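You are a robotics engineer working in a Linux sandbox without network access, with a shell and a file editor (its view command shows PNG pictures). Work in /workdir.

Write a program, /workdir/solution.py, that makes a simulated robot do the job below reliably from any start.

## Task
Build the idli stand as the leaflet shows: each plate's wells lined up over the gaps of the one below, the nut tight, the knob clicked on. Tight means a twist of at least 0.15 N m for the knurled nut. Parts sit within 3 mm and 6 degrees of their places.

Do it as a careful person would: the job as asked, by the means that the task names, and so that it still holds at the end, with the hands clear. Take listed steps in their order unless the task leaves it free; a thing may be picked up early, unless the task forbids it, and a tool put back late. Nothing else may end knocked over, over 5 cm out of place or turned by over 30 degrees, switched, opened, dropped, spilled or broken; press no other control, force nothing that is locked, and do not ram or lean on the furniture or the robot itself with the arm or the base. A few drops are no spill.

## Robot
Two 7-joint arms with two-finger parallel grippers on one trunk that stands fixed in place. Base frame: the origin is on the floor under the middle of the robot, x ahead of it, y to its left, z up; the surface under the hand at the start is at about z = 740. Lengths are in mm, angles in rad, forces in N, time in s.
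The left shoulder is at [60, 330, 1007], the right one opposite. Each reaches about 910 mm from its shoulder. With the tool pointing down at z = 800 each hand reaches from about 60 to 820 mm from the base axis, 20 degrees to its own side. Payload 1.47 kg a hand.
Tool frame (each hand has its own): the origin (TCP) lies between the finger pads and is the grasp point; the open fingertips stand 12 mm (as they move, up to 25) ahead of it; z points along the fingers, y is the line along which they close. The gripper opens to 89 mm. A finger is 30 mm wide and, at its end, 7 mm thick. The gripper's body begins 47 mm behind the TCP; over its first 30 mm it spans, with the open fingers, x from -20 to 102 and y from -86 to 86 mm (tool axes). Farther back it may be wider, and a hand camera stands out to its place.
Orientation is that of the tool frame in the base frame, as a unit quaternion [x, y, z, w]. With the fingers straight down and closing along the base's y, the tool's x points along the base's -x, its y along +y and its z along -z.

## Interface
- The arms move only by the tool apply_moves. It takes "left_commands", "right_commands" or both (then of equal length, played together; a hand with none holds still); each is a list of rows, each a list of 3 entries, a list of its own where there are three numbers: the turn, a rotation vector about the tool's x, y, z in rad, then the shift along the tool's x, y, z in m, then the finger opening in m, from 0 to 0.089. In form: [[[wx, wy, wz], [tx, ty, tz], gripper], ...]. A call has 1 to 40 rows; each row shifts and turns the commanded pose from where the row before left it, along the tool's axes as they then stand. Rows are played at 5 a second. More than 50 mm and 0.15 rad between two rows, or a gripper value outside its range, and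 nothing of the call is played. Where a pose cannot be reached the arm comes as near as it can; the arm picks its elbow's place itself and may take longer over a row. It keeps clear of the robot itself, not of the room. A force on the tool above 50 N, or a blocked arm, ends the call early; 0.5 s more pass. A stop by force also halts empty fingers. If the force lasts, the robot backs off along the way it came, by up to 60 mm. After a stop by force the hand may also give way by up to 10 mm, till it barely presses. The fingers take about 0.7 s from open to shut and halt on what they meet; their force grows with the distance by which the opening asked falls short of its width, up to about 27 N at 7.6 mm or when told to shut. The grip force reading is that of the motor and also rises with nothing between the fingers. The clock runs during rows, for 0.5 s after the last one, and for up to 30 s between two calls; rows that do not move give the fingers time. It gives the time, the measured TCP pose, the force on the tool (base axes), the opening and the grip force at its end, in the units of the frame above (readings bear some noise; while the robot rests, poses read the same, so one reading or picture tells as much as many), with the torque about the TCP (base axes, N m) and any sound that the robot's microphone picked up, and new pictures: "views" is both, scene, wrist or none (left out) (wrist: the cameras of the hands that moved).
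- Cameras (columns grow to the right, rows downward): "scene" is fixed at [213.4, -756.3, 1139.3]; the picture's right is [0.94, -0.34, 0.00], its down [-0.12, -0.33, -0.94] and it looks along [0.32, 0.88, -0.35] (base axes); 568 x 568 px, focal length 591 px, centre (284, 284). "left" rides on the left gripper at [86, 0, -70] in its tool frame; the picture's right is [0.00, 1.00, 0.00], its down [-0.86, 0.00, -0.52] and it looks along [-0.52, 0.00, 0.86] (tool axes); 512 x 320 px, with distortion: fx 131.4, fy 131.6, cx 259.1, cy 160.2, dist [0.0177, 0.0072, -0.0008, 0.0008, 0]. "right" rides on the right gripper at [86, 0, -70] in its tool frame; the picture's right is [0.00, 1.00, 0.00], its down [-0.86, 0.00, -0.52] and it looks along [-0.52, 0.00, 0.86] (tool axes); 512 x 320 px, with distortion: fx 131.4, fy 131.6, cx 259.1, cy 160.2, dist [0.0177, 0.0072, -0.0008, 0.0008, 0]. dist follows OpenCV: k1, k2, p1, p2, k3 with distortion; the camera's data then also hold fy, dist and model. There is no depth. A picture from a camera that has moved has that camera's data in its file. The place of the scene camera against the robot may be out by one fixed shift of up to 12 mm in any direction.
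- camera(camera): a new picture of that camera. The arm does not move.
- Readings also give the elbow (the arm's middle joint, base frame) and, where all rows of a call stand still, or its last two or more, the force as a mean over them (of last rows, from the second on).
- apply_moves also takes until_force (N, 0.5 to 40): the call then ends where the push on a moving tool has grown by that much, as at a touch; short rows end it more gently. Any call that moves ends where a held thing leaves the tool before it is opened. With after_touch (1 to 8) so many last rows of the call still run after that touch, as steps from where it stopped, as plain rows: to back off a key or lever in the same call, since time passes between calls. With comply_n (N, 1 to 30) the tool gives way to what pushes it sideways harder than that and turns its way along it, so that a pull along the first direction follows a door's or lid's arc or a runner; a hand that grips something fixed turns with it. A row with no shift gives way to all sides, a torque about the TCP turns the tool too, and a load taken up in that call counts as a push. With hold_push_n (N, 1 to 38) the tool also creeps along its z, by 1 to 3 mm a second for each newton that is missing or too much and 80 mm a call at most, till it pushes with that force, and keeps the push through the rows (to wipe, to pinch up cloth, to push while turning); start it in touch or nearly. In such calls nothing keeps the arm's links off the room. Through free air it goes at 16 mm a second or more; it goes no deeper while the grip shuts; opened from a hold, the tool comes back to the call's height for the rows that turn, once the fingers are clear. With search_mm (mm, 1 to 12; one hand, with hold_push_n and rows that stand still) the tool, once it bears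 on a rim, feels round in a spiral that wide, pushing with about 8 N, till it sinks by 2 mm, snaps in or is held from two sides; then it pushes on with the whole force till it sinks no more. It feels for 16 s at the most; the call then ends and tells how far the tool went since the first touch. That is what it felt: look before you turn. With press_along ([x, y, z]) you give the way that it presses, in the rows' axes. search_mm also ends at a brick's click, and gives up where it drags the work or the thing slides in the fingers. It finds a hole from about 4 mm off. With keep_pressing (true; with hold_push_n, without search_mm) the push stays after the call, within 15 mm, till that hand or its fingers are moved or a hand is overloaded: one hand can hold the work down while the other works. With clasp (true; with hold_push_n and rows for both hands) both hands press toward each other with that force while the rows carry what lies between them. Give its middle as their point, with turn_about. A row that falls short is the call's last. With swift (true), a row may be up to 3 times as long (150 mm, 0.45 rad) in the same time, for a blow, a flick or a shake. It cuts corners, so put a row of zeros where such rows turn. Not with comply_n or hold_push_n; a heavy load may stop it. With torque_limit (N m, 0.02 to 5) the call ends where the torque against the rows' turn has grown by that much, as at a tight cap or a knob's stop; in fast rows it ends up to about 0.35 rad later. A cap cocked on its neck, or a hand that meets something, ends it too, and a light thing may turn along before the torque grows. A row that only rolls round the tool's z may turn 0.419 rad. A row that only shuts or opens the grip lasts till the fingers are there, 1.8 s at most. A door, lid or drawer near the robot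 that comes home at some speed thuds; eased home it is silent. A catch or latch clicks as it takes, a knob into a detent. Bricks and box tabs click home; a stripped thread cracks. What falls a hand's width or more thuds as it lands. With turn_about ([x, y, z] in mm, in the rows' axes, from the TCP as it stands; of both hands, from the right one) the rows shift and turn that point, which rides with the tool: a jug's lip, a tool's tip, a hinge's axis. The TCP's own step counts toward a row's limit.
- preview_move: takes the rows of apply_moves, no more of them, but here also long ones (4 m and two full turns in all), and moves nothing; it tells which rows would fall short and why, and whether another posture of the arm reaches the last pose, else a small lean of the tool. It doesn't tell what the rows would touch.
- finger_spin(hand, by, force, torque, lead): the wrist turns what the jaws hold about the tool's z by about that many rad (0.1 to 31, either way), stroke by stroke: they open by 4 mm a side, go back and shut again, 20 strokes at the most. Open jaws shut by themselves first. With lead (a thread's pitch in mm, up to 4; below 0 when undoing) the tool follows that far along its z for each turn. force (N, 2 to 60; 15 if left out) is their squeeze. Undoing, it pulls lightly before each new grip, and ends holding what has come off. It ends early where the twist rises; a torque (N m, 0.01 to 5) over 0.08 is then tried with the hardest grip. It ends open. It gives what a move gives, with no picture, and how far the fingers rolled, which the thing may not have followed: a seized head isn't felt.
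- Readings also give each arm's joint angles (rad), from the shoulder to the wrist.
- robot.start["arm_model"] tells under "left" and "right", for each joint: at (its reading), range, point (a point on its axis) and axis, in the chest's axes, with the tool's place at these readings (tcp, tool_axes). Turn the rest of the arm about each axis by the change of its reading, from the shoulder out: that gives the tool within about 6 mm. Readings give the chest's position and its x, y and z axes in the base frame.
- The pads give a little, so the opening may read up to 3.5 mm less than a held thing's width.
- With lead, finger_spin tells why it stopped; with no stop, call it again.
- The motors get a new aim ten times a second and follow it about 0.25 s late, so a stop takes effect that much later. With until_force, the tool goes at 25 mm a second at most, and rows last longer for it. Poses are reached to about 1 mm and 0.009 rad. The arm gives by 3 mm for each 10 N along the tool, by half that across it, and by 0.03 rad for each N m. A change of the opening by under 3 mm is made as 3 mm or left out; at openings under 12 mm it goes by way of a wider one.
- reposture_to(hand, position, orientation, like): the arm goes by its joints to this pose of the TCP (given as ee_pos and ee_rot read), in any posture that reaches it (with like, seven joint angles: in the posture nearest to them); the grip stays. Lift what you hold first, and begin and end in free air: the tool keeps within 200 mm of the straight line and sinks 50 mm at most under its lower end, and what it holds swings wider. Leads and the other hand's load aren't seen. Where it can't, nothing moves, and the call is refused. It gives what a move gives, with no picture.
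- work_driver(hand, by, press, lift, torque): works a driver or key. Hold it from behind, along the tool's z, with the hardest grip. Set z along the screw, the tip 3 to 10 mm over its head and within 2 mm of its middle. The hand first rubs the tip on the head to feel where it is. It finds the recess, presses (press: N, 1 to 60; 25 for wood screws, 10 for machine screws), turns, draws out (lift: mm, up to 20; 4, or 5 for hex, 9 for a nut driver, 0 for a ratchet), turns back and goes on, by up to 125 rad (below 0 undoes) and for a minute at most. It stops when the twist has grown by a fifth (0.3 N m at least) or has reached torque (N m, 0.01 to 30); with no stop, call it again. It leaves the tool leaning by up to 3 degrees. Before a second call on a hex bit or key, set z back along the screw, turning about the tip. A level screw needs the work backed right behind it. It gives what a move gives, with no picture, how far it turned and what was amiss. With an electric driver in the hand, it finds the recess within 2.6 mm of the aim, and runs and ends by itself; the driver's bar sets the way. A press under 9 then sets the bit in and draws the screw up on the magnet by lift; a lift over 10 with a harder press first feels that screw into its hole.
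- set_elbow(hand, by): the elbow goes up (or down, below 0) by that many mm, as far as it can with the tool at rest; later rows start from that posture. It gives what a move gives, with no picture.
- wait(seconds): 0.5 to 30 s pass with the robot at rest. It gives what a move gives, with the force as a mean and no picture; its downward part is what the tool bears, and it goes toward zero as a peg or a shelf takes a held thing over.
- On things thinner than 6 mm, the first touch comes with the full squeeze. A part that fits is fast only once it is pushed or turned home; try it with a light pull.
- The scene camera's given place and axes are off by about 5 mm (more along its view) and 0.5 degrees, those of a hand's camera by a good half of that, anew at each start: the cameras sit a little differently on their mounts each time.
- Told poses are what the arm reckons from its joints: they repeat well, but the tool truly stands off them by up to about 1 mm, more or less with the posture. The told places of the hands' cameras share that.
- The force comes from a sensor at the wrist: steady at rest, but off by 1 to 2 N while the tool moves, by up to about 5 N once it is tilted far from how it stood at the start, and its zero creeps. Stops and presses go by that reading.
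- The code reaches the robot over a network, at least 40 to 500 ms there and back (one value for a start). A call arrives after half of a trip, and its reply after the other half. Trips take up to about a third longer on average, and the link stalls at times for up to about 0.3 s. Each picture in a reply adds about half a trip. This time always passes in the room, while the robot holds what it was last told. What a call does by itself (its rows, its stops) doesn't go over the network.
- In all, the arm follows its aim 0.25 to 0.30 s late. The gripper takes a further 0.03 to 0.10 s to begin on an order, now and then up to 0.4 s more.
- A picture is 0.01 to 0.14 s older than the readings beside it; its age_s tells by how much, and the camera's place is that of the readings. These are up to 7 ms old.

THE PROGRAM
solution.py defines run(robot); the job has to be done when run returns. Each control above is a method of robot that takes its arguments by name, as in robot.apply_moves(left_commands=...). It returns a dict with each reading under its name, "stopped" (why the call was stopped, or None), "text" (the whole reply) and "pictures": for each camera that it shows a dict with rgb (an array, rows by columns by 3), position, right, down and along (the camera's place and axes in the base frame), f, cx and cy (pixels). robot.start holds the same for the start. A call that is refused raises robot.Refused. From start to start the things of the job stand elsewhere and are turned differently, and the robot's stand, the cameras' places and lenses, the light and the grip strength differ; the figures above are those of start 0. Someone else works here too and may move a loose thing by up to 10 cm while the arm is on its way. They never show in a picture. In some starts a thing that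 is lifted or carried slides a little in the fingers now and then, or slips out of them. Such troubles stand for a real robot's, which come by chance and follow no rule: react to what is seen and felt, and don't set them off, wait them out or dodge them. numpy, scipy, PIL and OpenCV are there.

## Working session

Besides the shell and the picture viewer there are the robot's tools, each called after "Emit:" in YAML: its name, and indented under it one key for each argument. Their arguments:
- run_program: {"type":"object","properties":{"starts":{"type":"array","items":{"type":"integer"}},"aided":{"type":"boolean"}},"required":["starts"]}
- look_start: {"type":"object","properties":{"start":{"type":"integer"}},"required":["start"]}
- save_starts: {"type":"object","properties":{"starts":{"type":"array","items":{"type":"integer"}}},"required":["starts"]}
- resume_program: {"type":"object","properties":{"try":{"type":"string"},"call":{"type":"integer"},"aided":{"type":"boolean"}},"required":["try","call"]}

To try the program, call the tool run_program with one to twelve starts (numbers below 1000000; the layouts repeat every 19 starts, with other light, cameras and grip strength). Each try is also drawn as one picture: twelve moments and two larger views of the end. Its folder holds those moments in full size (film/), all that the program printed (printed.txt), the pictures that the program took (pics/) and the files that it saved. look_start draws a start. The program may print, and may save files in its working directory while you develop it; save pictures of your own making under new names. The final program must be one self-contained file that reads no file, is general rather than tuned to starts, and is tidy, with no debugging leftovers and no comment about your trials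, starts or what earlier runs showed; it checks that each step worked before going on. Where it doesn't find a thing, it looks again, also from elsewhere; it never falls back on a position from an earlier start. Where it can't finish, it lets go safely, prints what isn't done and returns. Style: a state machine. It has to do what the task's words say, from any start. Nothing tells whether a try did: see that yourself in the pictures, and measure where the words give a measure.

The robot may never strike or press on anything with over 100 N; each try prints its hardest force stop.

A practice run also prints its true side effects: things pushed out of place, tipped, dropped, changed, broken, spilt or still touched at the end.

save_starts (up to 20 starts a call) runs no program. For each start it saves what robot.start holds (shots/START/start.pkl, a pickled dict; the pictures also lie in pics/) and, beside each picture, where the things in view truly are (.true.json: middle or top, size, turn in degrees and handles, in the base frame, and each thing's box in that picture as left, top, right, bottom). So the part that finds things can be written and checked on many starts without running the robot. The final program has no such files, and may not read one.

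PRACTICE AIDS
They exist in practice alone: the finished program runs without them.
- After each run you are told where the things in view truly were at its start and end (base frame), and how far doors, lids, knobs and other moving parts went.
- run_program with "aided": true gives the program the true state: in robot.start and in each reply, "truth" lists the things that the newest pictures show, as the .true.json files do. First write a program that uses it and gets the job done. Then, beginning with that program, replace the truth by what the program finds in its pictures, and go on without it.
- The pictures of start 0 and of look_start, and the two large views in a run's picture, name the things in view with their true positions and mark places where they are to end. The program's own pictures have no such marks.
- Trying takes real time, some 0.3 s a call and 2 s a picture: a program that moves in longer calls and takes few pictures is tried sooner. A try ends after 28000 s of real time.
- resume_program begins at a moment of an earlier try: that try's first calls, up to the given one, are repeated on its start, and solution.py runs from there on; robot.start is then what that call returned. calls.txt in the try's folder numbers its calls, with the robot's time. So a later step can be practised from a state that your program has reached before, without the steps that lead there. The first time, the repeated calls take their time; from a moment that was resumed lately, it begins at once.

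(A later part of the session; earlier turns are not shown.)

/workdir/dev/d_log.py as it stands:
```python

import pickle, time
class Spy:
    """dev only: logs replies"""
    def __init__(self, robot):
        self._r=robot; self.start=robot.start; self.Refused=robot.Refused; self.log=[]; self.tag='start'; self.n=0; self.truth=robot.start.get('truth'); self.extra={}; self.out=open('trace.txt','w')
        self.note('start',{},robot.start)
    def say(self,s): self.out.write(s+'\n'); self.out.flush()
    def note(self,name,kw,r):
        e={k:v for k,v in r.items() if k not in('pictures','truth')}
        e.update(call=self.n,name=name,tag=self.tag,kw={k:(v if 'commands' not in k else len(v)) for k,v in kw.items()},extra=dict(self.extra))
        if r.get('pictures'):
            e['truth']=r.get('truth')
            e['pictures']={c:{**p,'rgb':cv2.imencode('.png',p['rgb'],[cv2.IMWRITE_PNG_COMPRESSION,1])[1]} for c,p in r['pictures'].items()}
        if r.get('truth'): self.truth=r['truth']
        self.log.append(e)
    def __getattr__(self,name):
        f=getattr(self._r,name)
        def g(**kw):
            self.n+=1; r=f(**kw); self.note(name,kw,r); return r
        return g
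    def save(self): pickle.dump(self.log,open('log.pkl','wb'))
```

Emit:
run_program:
  starts: [57,73,66]
  aided: true

```text
start 57: the program ran to its end; ended at 0 s after 0 calls; force stops 0; side effects: none; picture: runs/016_start57/film.png
truly, at the start (base frame, mm): idli stand foot middle [568.0, 110.0, 832.0], turned -73.0 degrees; idli plate middle [443.0, 461.0, 759.0], turned 100.0 degrees; brass spacer middle [636.0, 512.0, 755.0], turned 145.0 degrees; idli plate middle [443.0, 289.0, 759.0], turned 165.0 degrees; brass spacer middle [585.0, 250.0, 759.0], turned 90.0 degrees; idli plate middle [597.0, 375.0, 759.0], turned 130.0 degrees; brass spacer middle [645.0, 250.0, 759.0], turned 90.0 degrees; idli plate middle [443.0, -69.0, 759.0], turned -170.0 degrees; brass spacer middle [585.0, -30.0, 759.0], turned 90.0 degrees; idli plate middle [443.0, -241.0, 759.0], turned 115.0 degrees; brass spacer middle [565.0, -286.0, 755.0], turned -50.0 degrees; drip hood middle [597.0, -155.0, 759.0], turned 90.0 degrees; knurled nut middle [645.0, -30.0, 755.0], turned 90.0 degrees; black lifting knob middle [645.0, -280.0, 764.0], turned 90.0 degrees; hood board middle [520.0, -155.0, 749.0], turned -90.0 degrees; plate board middle [520.0, 375.0, 749.0], turned -90.0 degrees
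truly, at the end (base frame, mm): idli stand foot middle [568.0, 110.0, 832.0], turned -73.0 degrees; idli plate middle [443.0, 461.0, 759.0], turned 100.0 degrees; brass spacer middle [636.0, 512.0, 755.0], turned 145.0 degrees; idli plate middle [443.0, 289.0, 759.0], turned 165.0 degrees; brass spacer middle [585.0, 250.0, 759.0], turned 90.0 degrees; idli plate middle [597.0, 375.0, 759.0], turned 130.0 degrees; brass spacer middle [645.0, 250.0, 759.0], turned 90.0 degrees; idli plate middle [443.0, -69.0, 759.0], turned -170.0 degrees; brass spacer middle [585.0, -30.0, 759.0], turned 90.0 degrees; idli plate middle [443.0, -241.0, 759.0], turned 115.0 degrees; brass spacer middle [565.0, -286.0, 755.0], turned -50.0 degrees; drip hood middle [597.0, -155.0, 759.0], turned 90.0 degrees; knurled nut middle [645.0, -30.0, 755.0], turned 90.0 degrees; black lifting knob middle [645.0, -280.0, 764.0], turned 90.0 degrees; hood board middle [520.0, -155.0, 749.0], turned -90.0 degrees; plate board middle [520.0, 375.0, 749.0], turned -90.0 degrees
, where)
ValueError: zero-size array to reduction operation minimum which has no identity
 @ 0

start 73: the program ran to its end; ended at 0 s after 0 calls; force stops 0; side effects: none; picture: runs/016_start73/film.png
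truly, at the start (base frame, mm): idli stand foot middle [523.0, 111.0, 832.0], turned -174.0 degrees; idli plate middle [385.0, 427.0, 759.0], turned -25.0 degrees; brass spacer middle [591.0, 552.0, 749.0], turned 21.0 degrees; idli plate middle [347.0, 209.0, 755.0], turned -1.0 degrees; brass spacer middle [562.0, 318.0, 755.0], turned 10.0 degrees; idli plate middle [637.0, 424.0, 757.0], turned 4.0 degrees; brass spacer middle [517.0, 295.0, 755.0], turned -122.0 degrees; idli plate middle [393.0, -69.0, 759.0], turned -170.0 degrees; brass spacer middle [535.0, -30.0, 759.0], turned 90.0 degrees; idli plate middle [380.0, -253.0, 759.0], turned 94.0 degrees; brass spacer middle [535.0, -280.0, 759.0], turned 90.0 degrees; drip hood middle [547.0, -155.0, 759.0], turned 90.0 degrees; knurled nut middle [702.0, -222.0, 746.0], turned -59.0 degrees; black lifting knob middle [595.0, -280.0, 764.0], turned 90.0 degrees; hood board middle [470.0, -155.0, 749.0], turned -90.0 degrees; plate board middle [470.0, 375.0, 749.0], turned -90.0 degrees
truly, at the end (base frame, mm): idli stand foot middle [523.0, 111.0, 832.0], turned -174.0 degrees; idli plate middle [385.0, 427.0, 759.0], turned -25.0 degrees; brass spacer middle [591.0, 552.0, 749.0], turned 21.0 degrees; idli plate middle [347.0, 209.0, 755.0], turned -1.0 degrees; brass spacer middle [562.0, 318.0, 755.0], turned 10.0 degrees; idli plate middle [637.0, 424.0, 757.0], turned 4.0 degrees; brass spacer middle [517.0, 295.0, 755.0], turned -122.0 degrees; idli plate middle [393.0, -69.0, 759.0], turned -170.0 degrees; brass spacer middle [535.0, -30.0, 759.0], turned 90.0 degrees; idli plate middle [380.0, -253.0, 759.0], turned 94.0 degrees; brass spacer middle [535.0, -280.0, 759.0], turned 90.0 degrees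; drip hood middle [547.0, -155.0, 759.0], turned 90.0 degrees; knurled nut middle [702.0, -222.0, 746.0], turned -59.0 degrees; black lifting knob middle [595.0, -280.0, 764.0], turned 90.0 degrees; hood board middle [470.0, -155.0, 749.0], turned -90.0 degrees; plate board middle [470.0, 375.0, 749.0], turned -90.0 degrees
, where)
ValueError: zero-size array to reduction operation minimum which has no identity
 @ 0

start 66: the program ran to its end; ended at 0 s after 0 calls; force stops 0; side effects: none; picture: runs/016_start66/film.png
truly, at the start (base frame, mm): idli stand foot middle [440.0, 66.0, 832.0], turned -9.0 degrees; idli plate middle [393.0, 411.0, 759.0], turned 100.0 degrees; brass spacer middle [620.0, 495.0, 751.0], turned -15.0 degrees; idli plate middle [393.0, 239.0, 759.0], turned 165.0 degrees; brass spacer middle [548.0, 192.0, 758.0], turned -150.0 degrees; idli plate middle [547.0, 325.0, 759.0], turned 130.0 degrees; brass spacer middle [595.0, 200.0, 759.0], turned 90.0 degrees; idli plate middle [391.0, -115.0, 759.0], turned -172.0 degrees; brass spacer middle [534.0, -80.0, 759.0], turned 88.0 degrees; idli plate middle [385.0, -286.0, 759.0], turned 113.0 degrees; brass spacer middle [526.0, -330.0, 759.0], turned 88.0 degrees; drip hood middle [542.0, -205.0, 759.0], turned 88.0 degrees; knurled nut middle [742.0, -261.0, 746.0], turned -148.0 degrees; black lifting knob middle [600.0, -335.0, 764.0], turned 106.0 degrees; hood board middle [465.0, -203.0, 749.0], turned -92.0 degrees; plate board middle [470.0, 325.0, 749.0], turned -90.0 degrees
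truly, at the end (base frame, mm): idli stand foot middle [440.0, 66.0, 832.0], turned -9.0 degrees; idli plate middle [393.0, 411.0, 759.0], turned 100.0 degrees; brass spacer middle [620.0, 495.0, 751.0], turned -15.0 degrees; idli plate middle [393.0, 239.0, 759.0], turned 165.0 degrees; brass spacer middle [548.0, 192.0, 758.0], turned -150.0 degrees; idli plate middle [547.0, 325.0, 759.0], turned 130.0 degrees; brass spacer middle [595.0, 200.0, 759.0], turned 90.0 degrees; idli plate middle [391.0, -115.0, 759.0], turned -172.0 degrees; brass spacer middle [534.0, -80.0, 759.0], turned 88.0 degrees; idli plate middle [385.0, -286.0, 759.0], turned 113.0 degrees; brass spacer middle [526.0, -330.0, 759.0], turned 88.0 degrees; drip hood middle [542.0, -205.0, 759.0], turned 88.0 degrees; knurled nut middle [742.0, -261.0, 746.0], turned -148.0 degrees; black lifting knob middle [600.0, -335.0, 764.0], turned 106.0 degrees; hood board middle [465.0, -203.0, 749.0], turned -92.0 degrees; plate board middle [470.0, 325.0, 749.0], turned -90.0 degrees
, where)
ValueError: zero-size array to reduction operation minimum which has no identity
 @ 0
```

```bash
cd /workdir; ls dev; wc -l dev/m*.py; cat dev/build.sh
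```

```text
base.py
build.sh
cam0.py
d_cam.py
d_job1.py
d_job2.py
d_job3.py
d_job4.py
d_job5.py
d_job6.py
d_log.py
d_model.py
d_run.py
d_util.py
e1.py
e2.py
e3.py
e4.py
kin0.py
m0_head.py
m1_arm.py
m2_hand.py
m3_find.py
m3_fit.py
m3_shape.py
m3_view.py
m4_plan.py
m5_job.py
m6_run.py
mont.py
t_bias.py
t_cal.py
t_cal2.py
t_cal3.py
t_col.py
t_find.py
t_ik.py
t_k.py
t_lay.py
t_lib.py
t_log.py
t_map.py
t_p.py
t_plan.py
t_plan2.py
t_rod.py
t_shape.py
t_start.py
t_v.py
  136 dev/m0_head.py
  116 dev/m1_arm.py
  118 dev/m2_hand.py
  159 dev/m3_find.py
   96 dev/m3_fit.py
  109 dev/m3_shape.py
   64 dev/m3_view.py
  342 dev/m4_plan.py
  465 dev/m5_job.py
    4 dev/m6_run.py
   12 dev/mont.py
 1621 total
#!/bin/bash
# build.sh dev | final
cd /workdir/dev; M="m0_head.py m1_arm.py m3_view.py m3_fit.py m3_shape.py m3_find.py m2_hand.py m4_plan.py m5_job.py"
if [ "$1" = final ]; then cat $M m6_run.py > ../solution.py; else cat $M d_log.py ${2:-d_run.py} > ../solution.py; fi; python3 -m py_compile ../solution.py
```

```bash
cd /workdir/dev; cat m0_head.py m1_arm.py m2_hand.py
```

```text
"""Builds the idli stand: five plates and spacers in turn, the hood, the nut and the knob.

The hand cameras survey the table, then measure each part and the rod from close by.  A part
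is taken with the fingers leaning, so that the rod passes the palm as the part goes down it.

Lengths are in mm and angles in rad.  A pose is a 4 x 4 matrix in the base frame.  The frame
of a part has its z along the bore and its origin at the lower mouth of the bore.
"""
from copy import copy
from dataclasses import dataclass, field
from enum import Enum, auto

import cv2
import numpy as np
from scipy import ndimage
from scipy.spatial.transform import Rotation

DEG = np.pi / 180
UP = np.array([0.0, 0.0, 1.0])
SIDES = {"left": 1, "right": -1}

TABLE_Z = 740.0
BOARD_Z = TABLE_Z + 9
BOSS_Z = TABLE_Z + 26
ROD_TOP = TABLE_Z + 184
ROD_RADIUS = 3.9
FOOT_RADIUS = 58.0
LEAFLET_WIDTH, LEAFLET_HEIGHT, LEAFLET_LEAN = 420.0, 265.0, 33 * DEG


class Trouble(Exception):
    """A step did not work."""


# ------------------------------------------------------------------------------------ poses

def turn(axis, angle):
    """Rotation(s) about the x, y or z axis."""
    angle = np.asarray(angle, float)
    i, j = {"x": (1, 2), "y": (2, 0), "z": (0, 1)}[axis]
    out = np.tile(np.eye(4), angle.shape + (1, 1))
    out[..., i, i] = out[..., j, j] = np.cos(angle)
    out[..., j, i] = np.sin(angle)
    out[..., i, j] = -np.sin(angle)
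    return out


def shift(x, y, z):
    out = np.eye(4)
    out[:3, 3] = x, y, z
    return out


def twist(step):
    """The pose for a shift (three numbers) and a rotation vector (three more)."""
    out = shift(*step[:3])
    out[:3, :3] = Rotation.from_rotvec(step[3:]).as_matrix()
    return out


def apply(pose, points):
    return np.asarray(points) @ np.swapaxes(pose[..., :3, :3], -1, -2) + pose[..., None, :3, 3]


def placed(pose, position):
    out = pose.copy()
    out[:3, 3] = position
    return out


def moved(pose, offset):
    return placed(pose, pose[:3, 3] + offset)


def unit(vectors):
    return vectors / np.maximum(np.linalg.norm(vectors, axis=-1, keepdims=True), 1e-9)


def heading(angle):
    return np.array([np.cos(angle), np.sin(angle), 0.0])


def bearing(vector):
    return np.arctan2(vector[1], vector[0])


def wrap(angle, period=2 * np.pi):
    return (angle + period / 2) % period - period / 2


def tilt_of(pose):
    return np.arccos(np.clip(pose[2, 2], -1, 1))


def swing(start, end):
    """The least rotation that takes one direction into another."""
    axis = np.cross(start, end)
    return twist(np.r_[0, 0, 0, unit(axis) * np.arctan2(np.linalg.norm(axis), np.dot(start, end))])


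def levelled(pose):
    return placed(swing(pose[:3, 2], UP) @ pose, pose[:3, 3])


def yaw_of(pose):
    return bearing(levelled(pose)[:3, 0])


def apart(one, other):
    """The distance and the angle between two poses."""
    change = np.linalg.inv(one) @ other
    return np.linalg.norm(change[:3, 3]), Rotation.from_matrix(change[:3, :3]).magnitude()


def blend(start, end, count):
    """So many even steps from one pose to another, the first pose left out."""
    share = np.arange(1, count + 1)[:, None] / count
    spin = Rotation.from_matrix(start[:3, :3].T @ end[:3, :3]).as_rotvec()
    out = np.tile(np.eye(4), (count, 1, 1))
    out[:, :3, :3] = start[:3, :3] @ Rotation.from_rotvec(share * spin).as_matrix()
    out[:, :3, 3] = start[:3, 3] + share * (end[:3, 3] - start[:3, 3])
    return out


def hand_pose(facing, lean):
    """Fingers down, the camera behind them, their tips swung forward by lean."""
    return turn("z", facing) @ turn("y", np.pi - lean)


def facing_of(tool):
    return bearing(tool[:3, 1]) - np.pi / 2


def ring(radius, z, count):
    angle = np.arange(count) * 2 * np.pi / count
    return np.stack([radius * np.cos(angle), radius * np.sin(angle), np.full(count, z)], -1)


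# ------------------------------------------------------------------------------------- arms

UPPER_ARM = np.array([52.5, 0.0, 293.0])
FOREARM = np.array([-77.5, 0.0, 342.5])
WRIST_OFFSET = np.array([-76.0, 0.0, 97.0])
FLANGE_TO_TOOL = shift(0, 0, 149.8) @ turn("z", np.pi)
STRAIGHT_ELBOW = np.arctan2(UPPER_ARM[0], UPPER_ARM[2]) - np.arctan2(FOREARM[0], FOREARM[2])
FINGER_HALF_WIDTH = 15.0


def finger_reach(opening):
    """How far the fingertips stand ahead of the tool's origin."""
    return np.interp(opening, (20, 30, 40, 60, 89), (25.5, 25.2, 24.3, 21.3, 12.6))


def gripper_balls(opening):
    """Balls (x, y, z, radius) that fill out the gripper, in its own axes."""
    tip, side = finger_reach(opening), opening / 2
    balls = []
    for sign in (-1, 1):
        for x in (-11.5, 0, 11.5):
            balls += [(x, sign * (side + 3.5), tip - z, 3.5) for z in (3.5, 12)]
        balls += [(x, sign * (side + 7), tip - z, 8) for x in (-8, 8) for z in (24, 42)]
        balls += [(0, sign * (side + 38), -52, 13), (0, sign * 28, -70, 26), (0, sign * 18, -115, 36)]
    balls += [(-42, 0, -102, 19), (-42, 0, -120, 19), (88, 0, -84, 20), (60, 0, -115, 14), (0, 0, -170, 48)]
    return np.array(balls, float)


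class Kinematics:
    """The model of one arm, for many postures at a time."""

    def __init__(self, start, side):
        model = start["arm_model"][side]
        self.shoulder = np.add(start["chest position"], model["point"][0])
        self.roll = np.sign(model["axis"][0][2])
        self.limits = np.array(model["range"])
        self.limits[3] = STRAIGHT_ELBOW + 0.1, self.limits[3, 1] - 0.1

    def frames(self, q):
        """The frames of the seven joints, and the tool's pose."""
        pose, joints = shift(*self.shoulder), []
        for i, link in enumerate((None, None, None, UPPER_ARM, FOREARM, None, WRIST_OFFSET)):
            if link is not None:
                pose = pose @ shift(*link)
            pose = pose @ (turn("y", q[..., i]) if i % 2 else turn("z", self.roll * q[..., i]))
            joints.append(pose)
        return np.stack(joints, -3), pose @ FLANGE_TO_TOOL

    def jacobian(self, joints, tool):
        axes = np.where(np.arange(7)[:, None] % 2, joints[..., :3, 1], self.roll * joints[..., :3, 2])
        levers = (tool[..., None, :3, 3] - joints[..., :3, 3]) / 500
        return np.swapaxes(np.concatenate([np.cross(axes, levers), axes], -1), -1, -2)

    def postures(self, tool, count):
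        """The easiest few postures that reach a pose."""
        q7 = np.tile(np.linspace(-2.9, 2.9, 59), 2)
        hand = tool @ np.linalg.inv(FLANGE_TO_TOOL) @ turn("z", -self.roll * q7) @ shift(*-WRIST_OFFSET)
        span = hand[:, :3, 3] - self.shoulder
        upper, fore = np.linalg.norm(UPPER_ARM), np.linalg.norm(FOREARM)
        with np.errstate(invalid="ignore", divide="ignore"):
            bend = np.arccos(((span ** 2).sum(1) - upper ** 2 - fore ** 2) / (2 * upper * fore))
            q4 = bend + STRAIGHT_ELBOW
            local = unit(UPPER_ARM @ turn("y", q4)[:, :3, :3] + FOREARM)
            seen = np.einsum("nji,nj->ni", hand[:, :3, :3], unit(span))
            spread = np.arccos(local[:, 2] / np.hypot(seen[:, 0], seen[:, 2]))
        q6 = wrap(np.repeat([1, -1], len(q7) // 2) * spread - np.arctan2(seen[:, 0], seen[:, 2]))
        before = hand @ turn("y", -q6)
        seen = np.einsum("nji,nj->ni", before[:, :3, :3], span)
        q5 = wrap(np.arctan2(local[:, 1], local[:, 0]) - np.arctan2(seen[:, 1], seen[:, 0]))
        top = before @ turn("z", -q5) @ turn("y", -q4)
        q1, q3 = np.arctan2(top[:, 1, 2], top[:, 0, 2]), np.arctan2(top[:, 2, 1], -top[:, 2, 0])
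        q2 = np.arccos(np.clip(top[:, 2, 2], -1, 1))
        flip = np.abs(q1) + np.abs(q3) > np.pi
        q = np.stack([self.roll * wrap(q1 + np.pi * flip), np.where(flip, -q2, q2),
                      self.roll * wrap(q3 + np.pi * flip), q4, self.roll * q5, q6, q7], -1)
        q = q[np.isfinite(q).all(1)]
        strain, best = self.strain(q), []
        for i in np.argsort(strain):
            if strain[i] < 1 and len(best) < count and all(np.abs(q[i] - b).max() > 0.4 for b in best):
                best.append(q[i])
        return best

    def follow(self, q, paths):
        """The postures along tool paths when the joints move least, and each path's worst miss."""
        track, miss = [], np.zeros(len(q))
        for goal in np.swapaxes(paths, 0, 1):
            for _ in range(3):
                joints, tool = self.frames(q)
                spin = np.cross(tool[:, :3, :3], goal[:, :3, :3], axis=1).sum(2) / 2
                error = np.hstack([(goal[:, :3, 3] - tool[:, :3, 3]) / 500, spin])
                jac = self.jacobian(joints, tool)
                pull = np.linalg.solve(jac @ np.swapaxes(jac, 1, 2) + 1e-4 * np.eye(6), error[..., None])
                q = np.clip(q + (jac * pull).sum(1), *self.limits.T)
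            track.append(q)
            miss = np.maximum(miss, np.linalg.norm(error, axis=1))
        return np.stack(track, 1), miss

    def strain(self, q):
        """About 0 in an easy posture; 1 at a joint's end, a singularity or a low elbow."""
        joints, tool = self.frames(q)
        margin = np.minimum(q - self.limits[:, 0], self.limits[:, 1] - q).min(-1)
        jac = self.jacobian(joints, tool)
        weakest = np.sqrt(np.abs(np.linalg.eigvalsh(jac @ np.swapaxes(jac, -1, -2))[..., 0]))
        span = unit(joints[..., 4, :3, 3] - self.shoulder)
        upright = (unit(np.cross(span, joints[..., 3, :3, 3] - self.shoulder)) * unit(np.cross(span, UP))).sum(-1)
        return (np.maximum(0, (0.5 - margin) / 0.46) ** 2 + np.maximum(0, (0.2 - weakest) / 0.17) ** 2
                + 0.8 * (1 - upright))

    def link_balls(self, q):
        """The middles of balls of radius 65 that fill out the forearm and the wrist."""
        joints, _ = self.frames(q)
        elbow, wrist, flange = (joints[..., i, :3, 3] for i in (3, 4, 6))
        return np.stack([elbow, flange, (wrist + flange) / 2]
                        + [wrist + share * (elbow - wrist) for share in (0, 0.2, 0.4, 0.7)], -2)


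class Arm:
    """One arm of the robot: its moves and its newest readings."""

    def __init__(self, robot, side):
        self.robot, self.side = robot, side
        self.model = Kinematics(robot.start, side)
        self.reply = robot.start
        self.aim = self.pose
        self.gap = 89.0
        self.mount = MOUNT
        self.parked = False
        self.rod_offset = -0.5      # how far beyond the place where its camera sees it the rod is met

    def read(self, name):
        return np.array(self.reply[f"{self.side}_{name}"], float)

    @property
    def pose(self):
        out = shift(*self.read("ee_pos"))
        out[:3, :3] = Rotation.from_quat(self.read("ee_rot")).as_matrix()
        return out

    @property
    def joints(self):
        return self.read("joint angles")

    @property
    def opening(self):
        return float(self.read("opening"))

    def holds(self, kind):
        return self.gap == 0 and -5 < self.opening - kind.width < 3

    def view(self):
        picture = self.reply["pictures"][self.side]
        axes = np.transpose([picture[axis] for axis in ("right", "down", "along")])
        camera = np.eye(4)
        camera[:3, :3] = Rotation.from_matrix(axes).as_matrix()
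        return View(picture, placed(camera @ np.linalg.inv(MOUNT), self.read("ee_pos")), self.mount, self.opening)

    def play(self, poses, **options):
        """Sends the tool through these poses, one row each; tells whether nothing stopped it."""
        poses = list(poses)
        while poses:
            batch, poses, rows = poses[:40], poses[40:], []
            for pose in batch:
                step, self.aim = np.linalg.inv(self.aim) @ pose, pose
                rows.append([Rotation.from_matrix(step[:3, :3]).as_rotvec().tolist(),
                             (step[:3, 3] / 1000).tolist(), self.gap / 1000])
            extra = {key: value for key, value in options.items() if key != "views" or not poses}
            self.reply = self.robot.apply_moves(**{f"{self.side}_commands": rows}, **extra)
            if self.reply["stopped"]:
                self.aim = self.pose
                return False
        return True

    def steps(self, keys, stride):
        poses, last = [], self.aim
        for key in keys:
            distance, angle = apart(last, key)
            poses += list(blend(last, key, int(max(distance / stride, angle / 0.11)) + 1))
            last = key
        return poses

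    def move(self, *keys, stride=25.0, **options):
        """A move through free air."""
        for _ in range(2):
            poses = self.steps(keys, stride)
            if not self.play(poses + [poses[-1]] * 2, **options):
                raise Trouble(f"the {self.side} arm was stopped: {self.reply['stopped']}")
            distance, angle = apart(self.pose, self.aim)
            if distance < 3 and angle < 0.025:
                return
            self.aim, keys = self.pose, keys[-1:]
        raise Trouble(f"the {self.side} arm fell short")

    def look(self, *keys, stride=25.0):
        self.move(*(keys or [self.aim]), stride=stride, views="wrist")
        if self.side not in self.reply["pictures"]:
            self.reply["pictures"] = self.robot.camera(camera=self.side)["pictures"]
        return self.view()

    def home_in(self, goal):
        """Comes down to a pose in three steps, making up for the arm's sideways error after each."""
        error = np.zeros(3)
        for height, stride, gain in ((6, 10, 1.0), (3, 2, 1.0), (0, 2, 0.5)):
            self.move(moved(goal, height * UP - error), stride=stride)
            error += gain * (self.pose - goal)[:3, 3] * [1, 1, 0]
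        return moved(goal, -error)

    def feel(self, goal, force, stride):
        """A slow move that ends at a touch; tells whether there was one."""
        return not self.play(self.steps([goal], stride), until_force=force)

    def grip(self, gap):
        self.gap = gap
        self.play([self.aim] * 2)

    def spin(self, **options):
        self.reply = self.robot.finger_spin(hand=self.side, **options)
        self.aim, self.gap = self.pose, self.opening

    def reposture(self, q):
        """Goes to a posture along the straight line between the joint angles."""
        start = self.joints
        pieces = int(np.abs(q - start).max() / 1.0) + 1
        for share in np.arange(1, pieces + 1) / pieces:
            like = start + share * (q - start)
            pose = self.model.frames(like)[1]
            self.reply = self.robot.reposture_to(
                hand=self.side, position=pose[:3, 3].tolist(),
                orientation=Rotation.from_matrix(pose[:3, :3]).as_quat().tolist(), like=like.tolist())
            self.aim, self.parked = pose, False
            if self.reply["stopped"]:
                self.aim = self.pose
                raise Trouble(f"the {self.side} arm was stopped: {self.reply['stopped']}")
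```

```bash
cd /workdir/dev; cat m4_plan.py
```

```text
# ------------------------------------------------------------------------------------- world

class World:
    """What is known of the table."""

    def __init__(self):
        self.parts = []             # the loose ones
        self.stack = []             # the kinds that are on the rod
        self.spots = []             # flat places that discs have left
        self.stand = None           # its frame at z = 0, turned as the top plate is
        self.leaflet = self.ground = None
        self.nut_tight = False

    @property
    def seat_z(self):
        return BOSS_Z + sum(kind.length for kind in self.stack)

    def rest_z(self, kind):
        """Where the next part comes to rest on the rod."""
        return {NUT: THREAD_START_Z, KNOB: KNOB_REST_Z}.get(kind, self.seat_z)

    def stand_shape(self):
        """The rod and what lies on it from the top disc up, with the origin at seat_z."""
        shape, z = Shape(), 0.0
        for kind in reversed(self.stack):
            z -= kind.length
            loose = kind is KNOB or kind is NUT and not self.nut_tight
            shape += kind.shape.raised(self.rest_z(kind) - self.seat_z if loose else z)
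            if kind.hang:
                break
        if KNOB not in self.stack:
            shape += Shape(((ROD_RADIUS, 0.0, ROD_TOP - 2 - self.seat_z),))
        return shape if self.stack else shape + FOOT.raised(-BOSS_Z)

    @property
    def wells_height(self):
        """The top plate's height above seat_z, or None where no plate shows."""
        if self.stack and HOOD not in self.stack:
            return -PLATE.length - SPACER.length * (self.stack[-1] is SPACER)
        return None

    def measure_stand(self, guess, views, spread):
        """The stand's frame near a guess, and the share of its outline that the pictures show."""
        shape, pose, wells = self.stand_shape(), guess @ shift(0, 0, self.seat_z), self.wells_height
        pose, shown = fit(shape, pose, views, [spread, spread, 1.5, 0, 0, 0.03 * (wells is not None)])
        if wells is not None:
            pose, shown = fit(shape, best_yaw(pose, views, wells), views, [1.5, 1.5, 1, 0, 0, 0.04])
        return placed(pose, pose[:3, 3] * [1, 1, 0]), shown.mean()

    def find_stand(self, views):
        """The stand's frame in pictures from above, or None."""
        heights = [BOSS_Z + sum(kind.length for kind in self.stack[:i]) - 8 * (top is HOOD)
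                   for i, top in enumerate(self.stack) if top.hang]
        places = Ground(views, heights[-1]).discs(PLATE.radius) if heights else \
            Ground(views, TABLE_Z + 4).discs(FOOT_RADIUS)
        rod = Shape(((ROD_RADIUS, self.seat_z, ROD_TOP - 2),)).raised(-ROD_TOP)
        best = 0.3, None
        for place in places:
            close = near_views(views, place)
            stand, shown = self.measure_stand(shift(*place[:2], 0), close, 3)
            shown = min(shown, 0.15 + support(rod, stand @ shift(0, 0, ROD_TOP), close).mean())
            best = max(best, (shown, stand), key=lambda found: found[0])
        return best[1]

    def update(self, views):
        """Takes in pictures from above."""
        leaflet = find_leaflet(views)
        self.leaflet = self.leaflet if leaflet is None else leaflet
        if self.leaflet is not None:
            sheet = [(up * np.tan(LEAFLET_LEAN) - 6, along * (LEAFLET_WIDTH + 20), up)
                     for up in np.linspace(-3, LEAFLET_HEIGHT, 8) for along in np.linspace(-0.5, 0.5, 8)]
            for view in views:
                view.hide(apply(self.leaflet, sheet))
        self.stand = self.find_stand(views)
        if self.stand is not None:
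            radius, top = (PLATE.radius + 4, self.seat_z - 8) if self.stack else (FOOT_RADIUS + 6, TABLE_Z + 10)
            for view in views:
                view.hide(apply(self.stand, np.vstack([ring(radius, z, 24) for z in (TABLE_Z, top)])))
                view.hide(apply(self.stand, np.vstack([ring(16, z, 8) for z in np.linspace(top, ROD_TOP, 6)])))
        self.ground = Ground(views, BOARD_Z + 8)
        before, self.parts = self.parts, find_parts(self.ground, views, STEPS[len(self.stack):])
        for part in self.parts:
            for old in before:
                if old.kind is part.kind and np.linalg.norm((old.middle - part.middle)[:2]) < 15:
                    part.blocked, part.doubt = old.blocked, max(part.doubt, old.doubt)

    def stand_pillars(self):
        if self.stand is None:
            return [(550, 100, 300, ROD_TOP + 20)]
        x, y = self.stand[:2, 3]
        disc_z = self.seat_z - sum(kind.length for kind in self.stack[-1:]) + 1
        top = (KNOB.radius, ROD_TOP + 20) if KNOB in self.stack else (ROD_RADIUS + 1, ROD_TOP)
        if self.stack and self.stack[-1].hang:
            return [(x, y, PLATE.radius + 1, disc_z), (x, y, 10, self.seat_z), (x, y, *top)]
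        return [(x, y, PLATE.radius + 1, disc_z - 9), (x, y, 12, self.seat_z), (x, y, *top)]

    def pillars(self, but=None):
        return [pillar for part in self.parts if part is not but for pillar in part.pillars()]

    def clearance(self, points, radii, pillars):
        """The least gap between balls and the leaflet or the pillars, for each set of balls."""
        gap = np.full(points.shape[:-1], 100.0)
        for x, y, radius, top in pillars:
            gap = np.minimum(gap, np.maximum(np.hypot(points[..., 0] - x, points[..., 1] - y) - radius,
                                             points[..., 2] - top))
        if self.leaflet is not None:
            back, along, up = np.moveaxis(apply(np.linalg.inv(self.leaflet), points), -1, 0)
            gap = np.minimum(gap, np.maximum.reduce([
                up * np.sin(LEAFLET_LEAN) - back * np.cos(LEAFLET_LEAN),
                np.abs(along) - LEAFLET_WIDTH / 2 - 10, up - LEAFLET_HEIGHT]) - 4)
        return (gap - radii).min(-1)


# ---------------------------------------------------------------------------------- planning

TRAVEL_Z = 1030.0
HOVER = 62.0                # of a held part above the rod's top
PLAY = 14.0                 # how much wider than a part the fingers open
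FACINGS = np.arange(24) * 15 * DEG
LYING = 60 * DEG
TOO_COSTLY = 2.2


def crowding(gap, wanted):
    """0 with the wanted gap to spare, 1 at a touch."""
    return np.clip(1 - gap / wanted, 0, 3) ** 2


def fingers(kind, lean, depth, lift):
    """The tool in a part's frame, with the far corner of the fingertips so deep beyond its axis."""
    tip_rise = 2 * FINGER_HALF_WIDTH * abs(np.sin(lean))
    rise = np.clip(depth * np.tan(lean), -tip_rise, tip_rise)
    return (shift(depth, 0, kind.grip_z + 0.75 + lift + rise) @ hand_pose(0, lean)
            @ shift(FINGER_HALF_WIDTH, 0, -finger_reach(kind.width)))


def grasps(part, for_rod):
    """Ways to take a part: its frame, the tool in that frame, and a cost."""
    kind, tilt = part.kind, tilt_of(part.pose)
    styles = [(37, 23, 0, 0.0)]
    if tilt > 30 * DEG:
        styles += [(lean, depth, 2.5, 0.2 + abs(lean - 37) / 80)
                   for lean in (30, 37, 45, 53) + (() if for_rod else (70, 90)) for depth in (kind.radius - 2, 15)]
    elif not for_rod:
        styles += [(0, 15, 0, 0.1), (-37, 1, 0, 0.0), (-50, 1, 0, 0.1), (-58, 1, 0, 0.3)]
    elif not kind.hang:
        styles += [(37, 23, 2, 0.1)]
    poses = [part.pose]
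    if tilt > LYING and kind in (SPACER, NUT):
        poses.append(part.pose @ about_middle(kind, turn("x", np.pi)))
    for pose in poses:
        downhill = bearing(-pose[2, :3])
        for facing in FACINGS[:1] if tilt > LYING else FACINGS:
            for lean, depth, lift, cost in styles:
                tool = fingers(kind, lean * DEG, depth, lift)
                if kind is PLATE:
                    yield pose, turn("z", facing) @ tool, cost
                else:
                    yield pose @ turn("z", downhill + facing), tool, cost


def sideways(tool):
    return unit(tool[:3, 1] * [1, 1, 0])


def entry_above(pose, shoulder):
    """The pose at travelling height from which the hand comes down."""
    out = (pose[:3, 3] - shoulder) * [1, 1, 0]
    return placed(pose, shoulder * [1, 1, 0] + TRAVEL_Z * UP + out * np.clip(600 / np.linalg.norm(out), 0.75, 1))


def looks_before(grasp, skew):
    """The poses from which a part is looked at on the way down to it; skew sets the first two aside."""
    return [moved(grasp, across * sideways(grasp) + height * UP)
            for across, height in ((skew + 40, 80), (skew - 40, 80), (0, 30))]


@dataclass
class Goal:
    """Where a part is to be put: on the rod, or with its lowest point on a flat spot."""
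    kind: Kind
    position: np.ndarray
    yaws: np.ndarray
    on_rod: bool

    def frames(self, frame):
        """The poses in which a part, taken in this one, may end."""
        rest = frame if tilt_of(frame) > LYING and not self.on_rod else levelled(frame)
        height = 0.0 if self.on_rod else rest[2, 3] - Part(self.kind, rest).lowest
        return [placed(turn("z", yaw - yaw_of(rest)) @ rest, self.position + height * UP) for yaw in self.yaws]

    def way_down(self, tool, shoulder):
        """The poses that lead to the tool's last one; over the rod, the second and third are looks at it."""
        if not self.on_rod:
            return [entry_above(tool, shoulder), moved(tool, 80 * UP), moved(tool, 20 * UP), tool]
        top, side = moved(tool, (ROD_TOP - self.position[2]) * UP), 40 * sideways(tool)
        eyes = HOVER * UP + 15 * heading(facing_of(tool)) if self.kind.hang else 24 * UP
        return [moved(top, HOVER * UP + side), moved(top, eyes + side), moved(top, eyes - side), top, tool]


@dataclass
class Pick:
    """A plan to take a part."""
    arm: Arm
    part: Part
    hold: np.ndarray        # the part's frame in the tool's axes
    grasp: np.ndarray
    skew: float
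    entry: np.ndarray       # the posture at the start of the way down
    goal: Goal
    cost: float


class Planner:
    """Chooses grasps, postures and paths that stay in reach and clear of things."""

    def __init__(self, world, arms):
        self.world, self.arms = world, arms
        self.columns = [(*arm.model.shoulder[:2], 70, arm.model.shoulder[2] + 60) for arm in arms]

    def room(self, poses, opening, pillars):
        """The gripper's least gap to things in some poses."""
        balls = gripper_balls(opening)
        return self.world.clearance(apply(np.array(poses), balls[:, :3]), balls[:, 3], pillars + self.columns).min()

    def floor_cost(self, tool, opening):
        balls = gripper_balls(opening)
        points = apply(tool, balls[:, :3])
        under = points[:, 2] - balls[:, 3] - self.world.ground.at(self.world.ground.floor, points)
        return crowding(under, np.where(balls[:, 3] < 10, 2, 10)).max()

    def postures(self, arm, path):
        """For the first pose of a path, postures from which the arm can follow it: (cost, posture)."""
        ends = arm.model.postures(path[-1], 3)
        if not ends:
            return []
        back = np.concatenate([blend(a, b, int(apart(a, b)[0] / 90) + 1) for a, b in zip(path[::-1], path[-2::-1])])
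        track, miss = arm.model.follow(np.array(ends), np.array([np.vstack([[path[-1]], back])] * len(ends)))
        strain = arm.model.strain(track)
        links = arm.model.link_balls(track)
        gap = np.minimum(self.world.clearance(links, 65, self.world.stand_pillars()), links[..., 2].min(-1) - 830)
        costs = strain.max(1) + 0.3 * strain.mean(1) + crowding(gap.min(1), 25)
        return [(cost, q) for cost, q, off in zip(costs, track[:, -1], miss) if off < 0.004 and cost < 1.4]

    def placings(self, arm, part, frame, hold, goal, known):
        """Ways to bring a held part down to a goal: (cost, first posture, last pose of the tool)."""
        found = []
        for end in goal.frames(frame):
            tool = end @ np.linalg.inv(hold)
            key = (arm.side, *np.rint(tool[:3, :3] * 50).flat, *np.rint(tool[:3, 3]))
            if key not in known:
                path, opening = goal.way_down(tool, arm.model.shoulder), part.kind.width + PLAY / 2
                cost = (self.floor_cost(tool, opening)
                        + crowding(self.room(path[1:], opening, self.world.pillars(but=part)), 8)
                        + crowding(self.room(path[1:], opening, self.world.stand_pillars()), 2 if goal.on_rod else 15))
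                known[key] = [(cost + extra, q, tool) for extra, q in self.postures(arm, path)] if cost < 1 else []
            found += known[key]
        return found

    def grasp_cost(self, part, grasp, skew):
        """What a grasp costs for coming near the table or the things round the part."""
        opening, loose = part.kind.width + PLAY, self.world.pillars(but=part)
        cost = sum(0.7 * (np.cos(facing_of(grasp) - facing) ** 2 > 0.7) for facing in part.blocked)
        if not part.kind.hang and 0 < tilt_of(part.pose) < 30 * DEG:
            loose.append((*(part.middle - 14 * unit(part.pose[:3, 2] * [1, 1, 0]))[:2], 7, part.lowest + 9))
        path = looks_before(grasp, skew) + [grasp]
        return (cost + self.floor_cost(grasp, opening) + crowding(self.room(path, opening, loose), 5)
                + crowding(self.room(path, opening, self.world.stand_pillars()), 20))

    def pick(self, arm, part, goal, known):
        """The best way for this arm to take a part to a goal, or None."""
        best = None
        for frame, tool, cost in grasps(part, goal.on_rod):
            grasp, hold = frame @ tool, np.linalg.inv(tool)
            cost, skew = min((cost + self.grasp_cost(part, grasp, skew) + abs(skew) / 400, skew) for skew in (0, 40, -40))
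            if cost > (best.cost if best else TOO_COSTLY):
                continue
            looks = looks_before(grasp, skew)
            for extra, entry in self.postures(arm, [entry_above(looks[0], arm.model.shoulder), *looks, grasp]):
                for more, q, _ in self.placings(arm, part, frame, hold, goal, known):
                    total = cost + extra + more + 0.08 * np.abs(q - entry).max()
                    if total < (best.cost if best else TOO_COSTLY):
                        best = Pick(arm, part, hold, grasp, skew, entry, goal, total)
        return best

    def rod_goal(self, kind):
        world = self.world
        yaws = FACINGS
        if kind is PLATE and world.stack:
            yaws = yaw_of(world.stand) + (np.arange(3) + 0.5) * WELL_PITCH
        return Goal(kind, world.stand[:3, 3] + world.rest_z(kind) * UP, yaws, True)

    def spot_goals(self, part):
        """The free spots, those nearest to the robot's middle first."""
        spots = [spot for spot in self.world.spots if self.world.clearance(
            spot[None], part.kind.radius + 2 if part.kind.hang else 40,
            [(x, y, radius, np.inf) for x, y, radius, _ in self.world.pillars(but=part) + self.world.stand_pillars()]) > -6]
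        return [Goal(part.kind, spot, FACINGS, False) for spot in sorted(spots, key=lambda spot: np.hypot(*spot[:2]))]

    def best_pick(self, parts, goal, busy=None):
        """The best way for either arm to take one of these parts to a goal, or None."""
        def price(pick):
            return pick.cost + pick.part.doubt + 0.1 * (pick.arm is not busy) + 0.3 * tilt_of(pick.part.pose)

        best, known = None, {}
        pairs = [(arm, part) for arm in self.arms for part in parts]
        for arm, part in sorted(pairs, key=lambda pair: (pair[0] is not busy, np.linalg.norm(pair[1].middle - pair[0].model.shoulder))):
            if np.linalg.norm(part.middle - arm.model.shoulder) < 950 and (best is None or price(best) > 0.3):
                best = min(filter(None, (best, self.pick(arm, part, goal, known))), key=price, default=None)
        return best

    def choose(self, kind, busy):
        """How to go on with a part of this kind: straight to the rod, or first to a handier spot."""
        parts = [part for part in self.world.parts if part.kind is kind]
        rod = self.rod_goal(kind)
        best = self.best_pick(parts, rod, busy)
        if best and best.cost < 1.2:
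            return best
        for part in parts:
            for goal in self.spot_goals(part):
                if np.linalg.norm(goal.position - part.middle) < 30 and tilt_of(part.pose) < LYING:
                    continue
                first = self.best_pick([part], goal, busy)
                if first and (not best or first.cost + 0.5 < best.cost):
                    return first
        return best

    def routes(self, arm, q, load):
        """Lists of postures that lead to one in free air, the roomiest first; load is a set of balls."""
        model, start = arm.model, arm.joints
        pillars, middle, rated = self.world.pillars() + self.world.stand_pillars(), (start + q) / 2, []
        for via in (middle, middle - [0, 0.25, 0, 0, 0, 0, 0], middle - [0, 0.5, 0, 0.3, 0, 0, 0],
                    np.array([middle[0], -0.4, middle[2], 1.9, 0, 1.5, middle[6]])):
            line = np.vstack([np.linspace(start, via, 14), np.linspace(via, q, 14)])
            tool = model.frames(line)[1]
            gap = min(self.room(tool, arm.opening, pillars), tool[:, 2, 3].min() - 870,
                      self.world.clearance(model.link_balls(line), 65, pillars).min(),
                      self.world.clearance(apply(tool, load[:, :3]), load[:, 3], pillars + self.columns).min(initial=100))
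            rated.append((min(gap, 25), [q] if via is middle else [via, q]))
        return [route for gap, route in sorted(rated, key=lambda pair: -pair[0]) if gap > 0]
```

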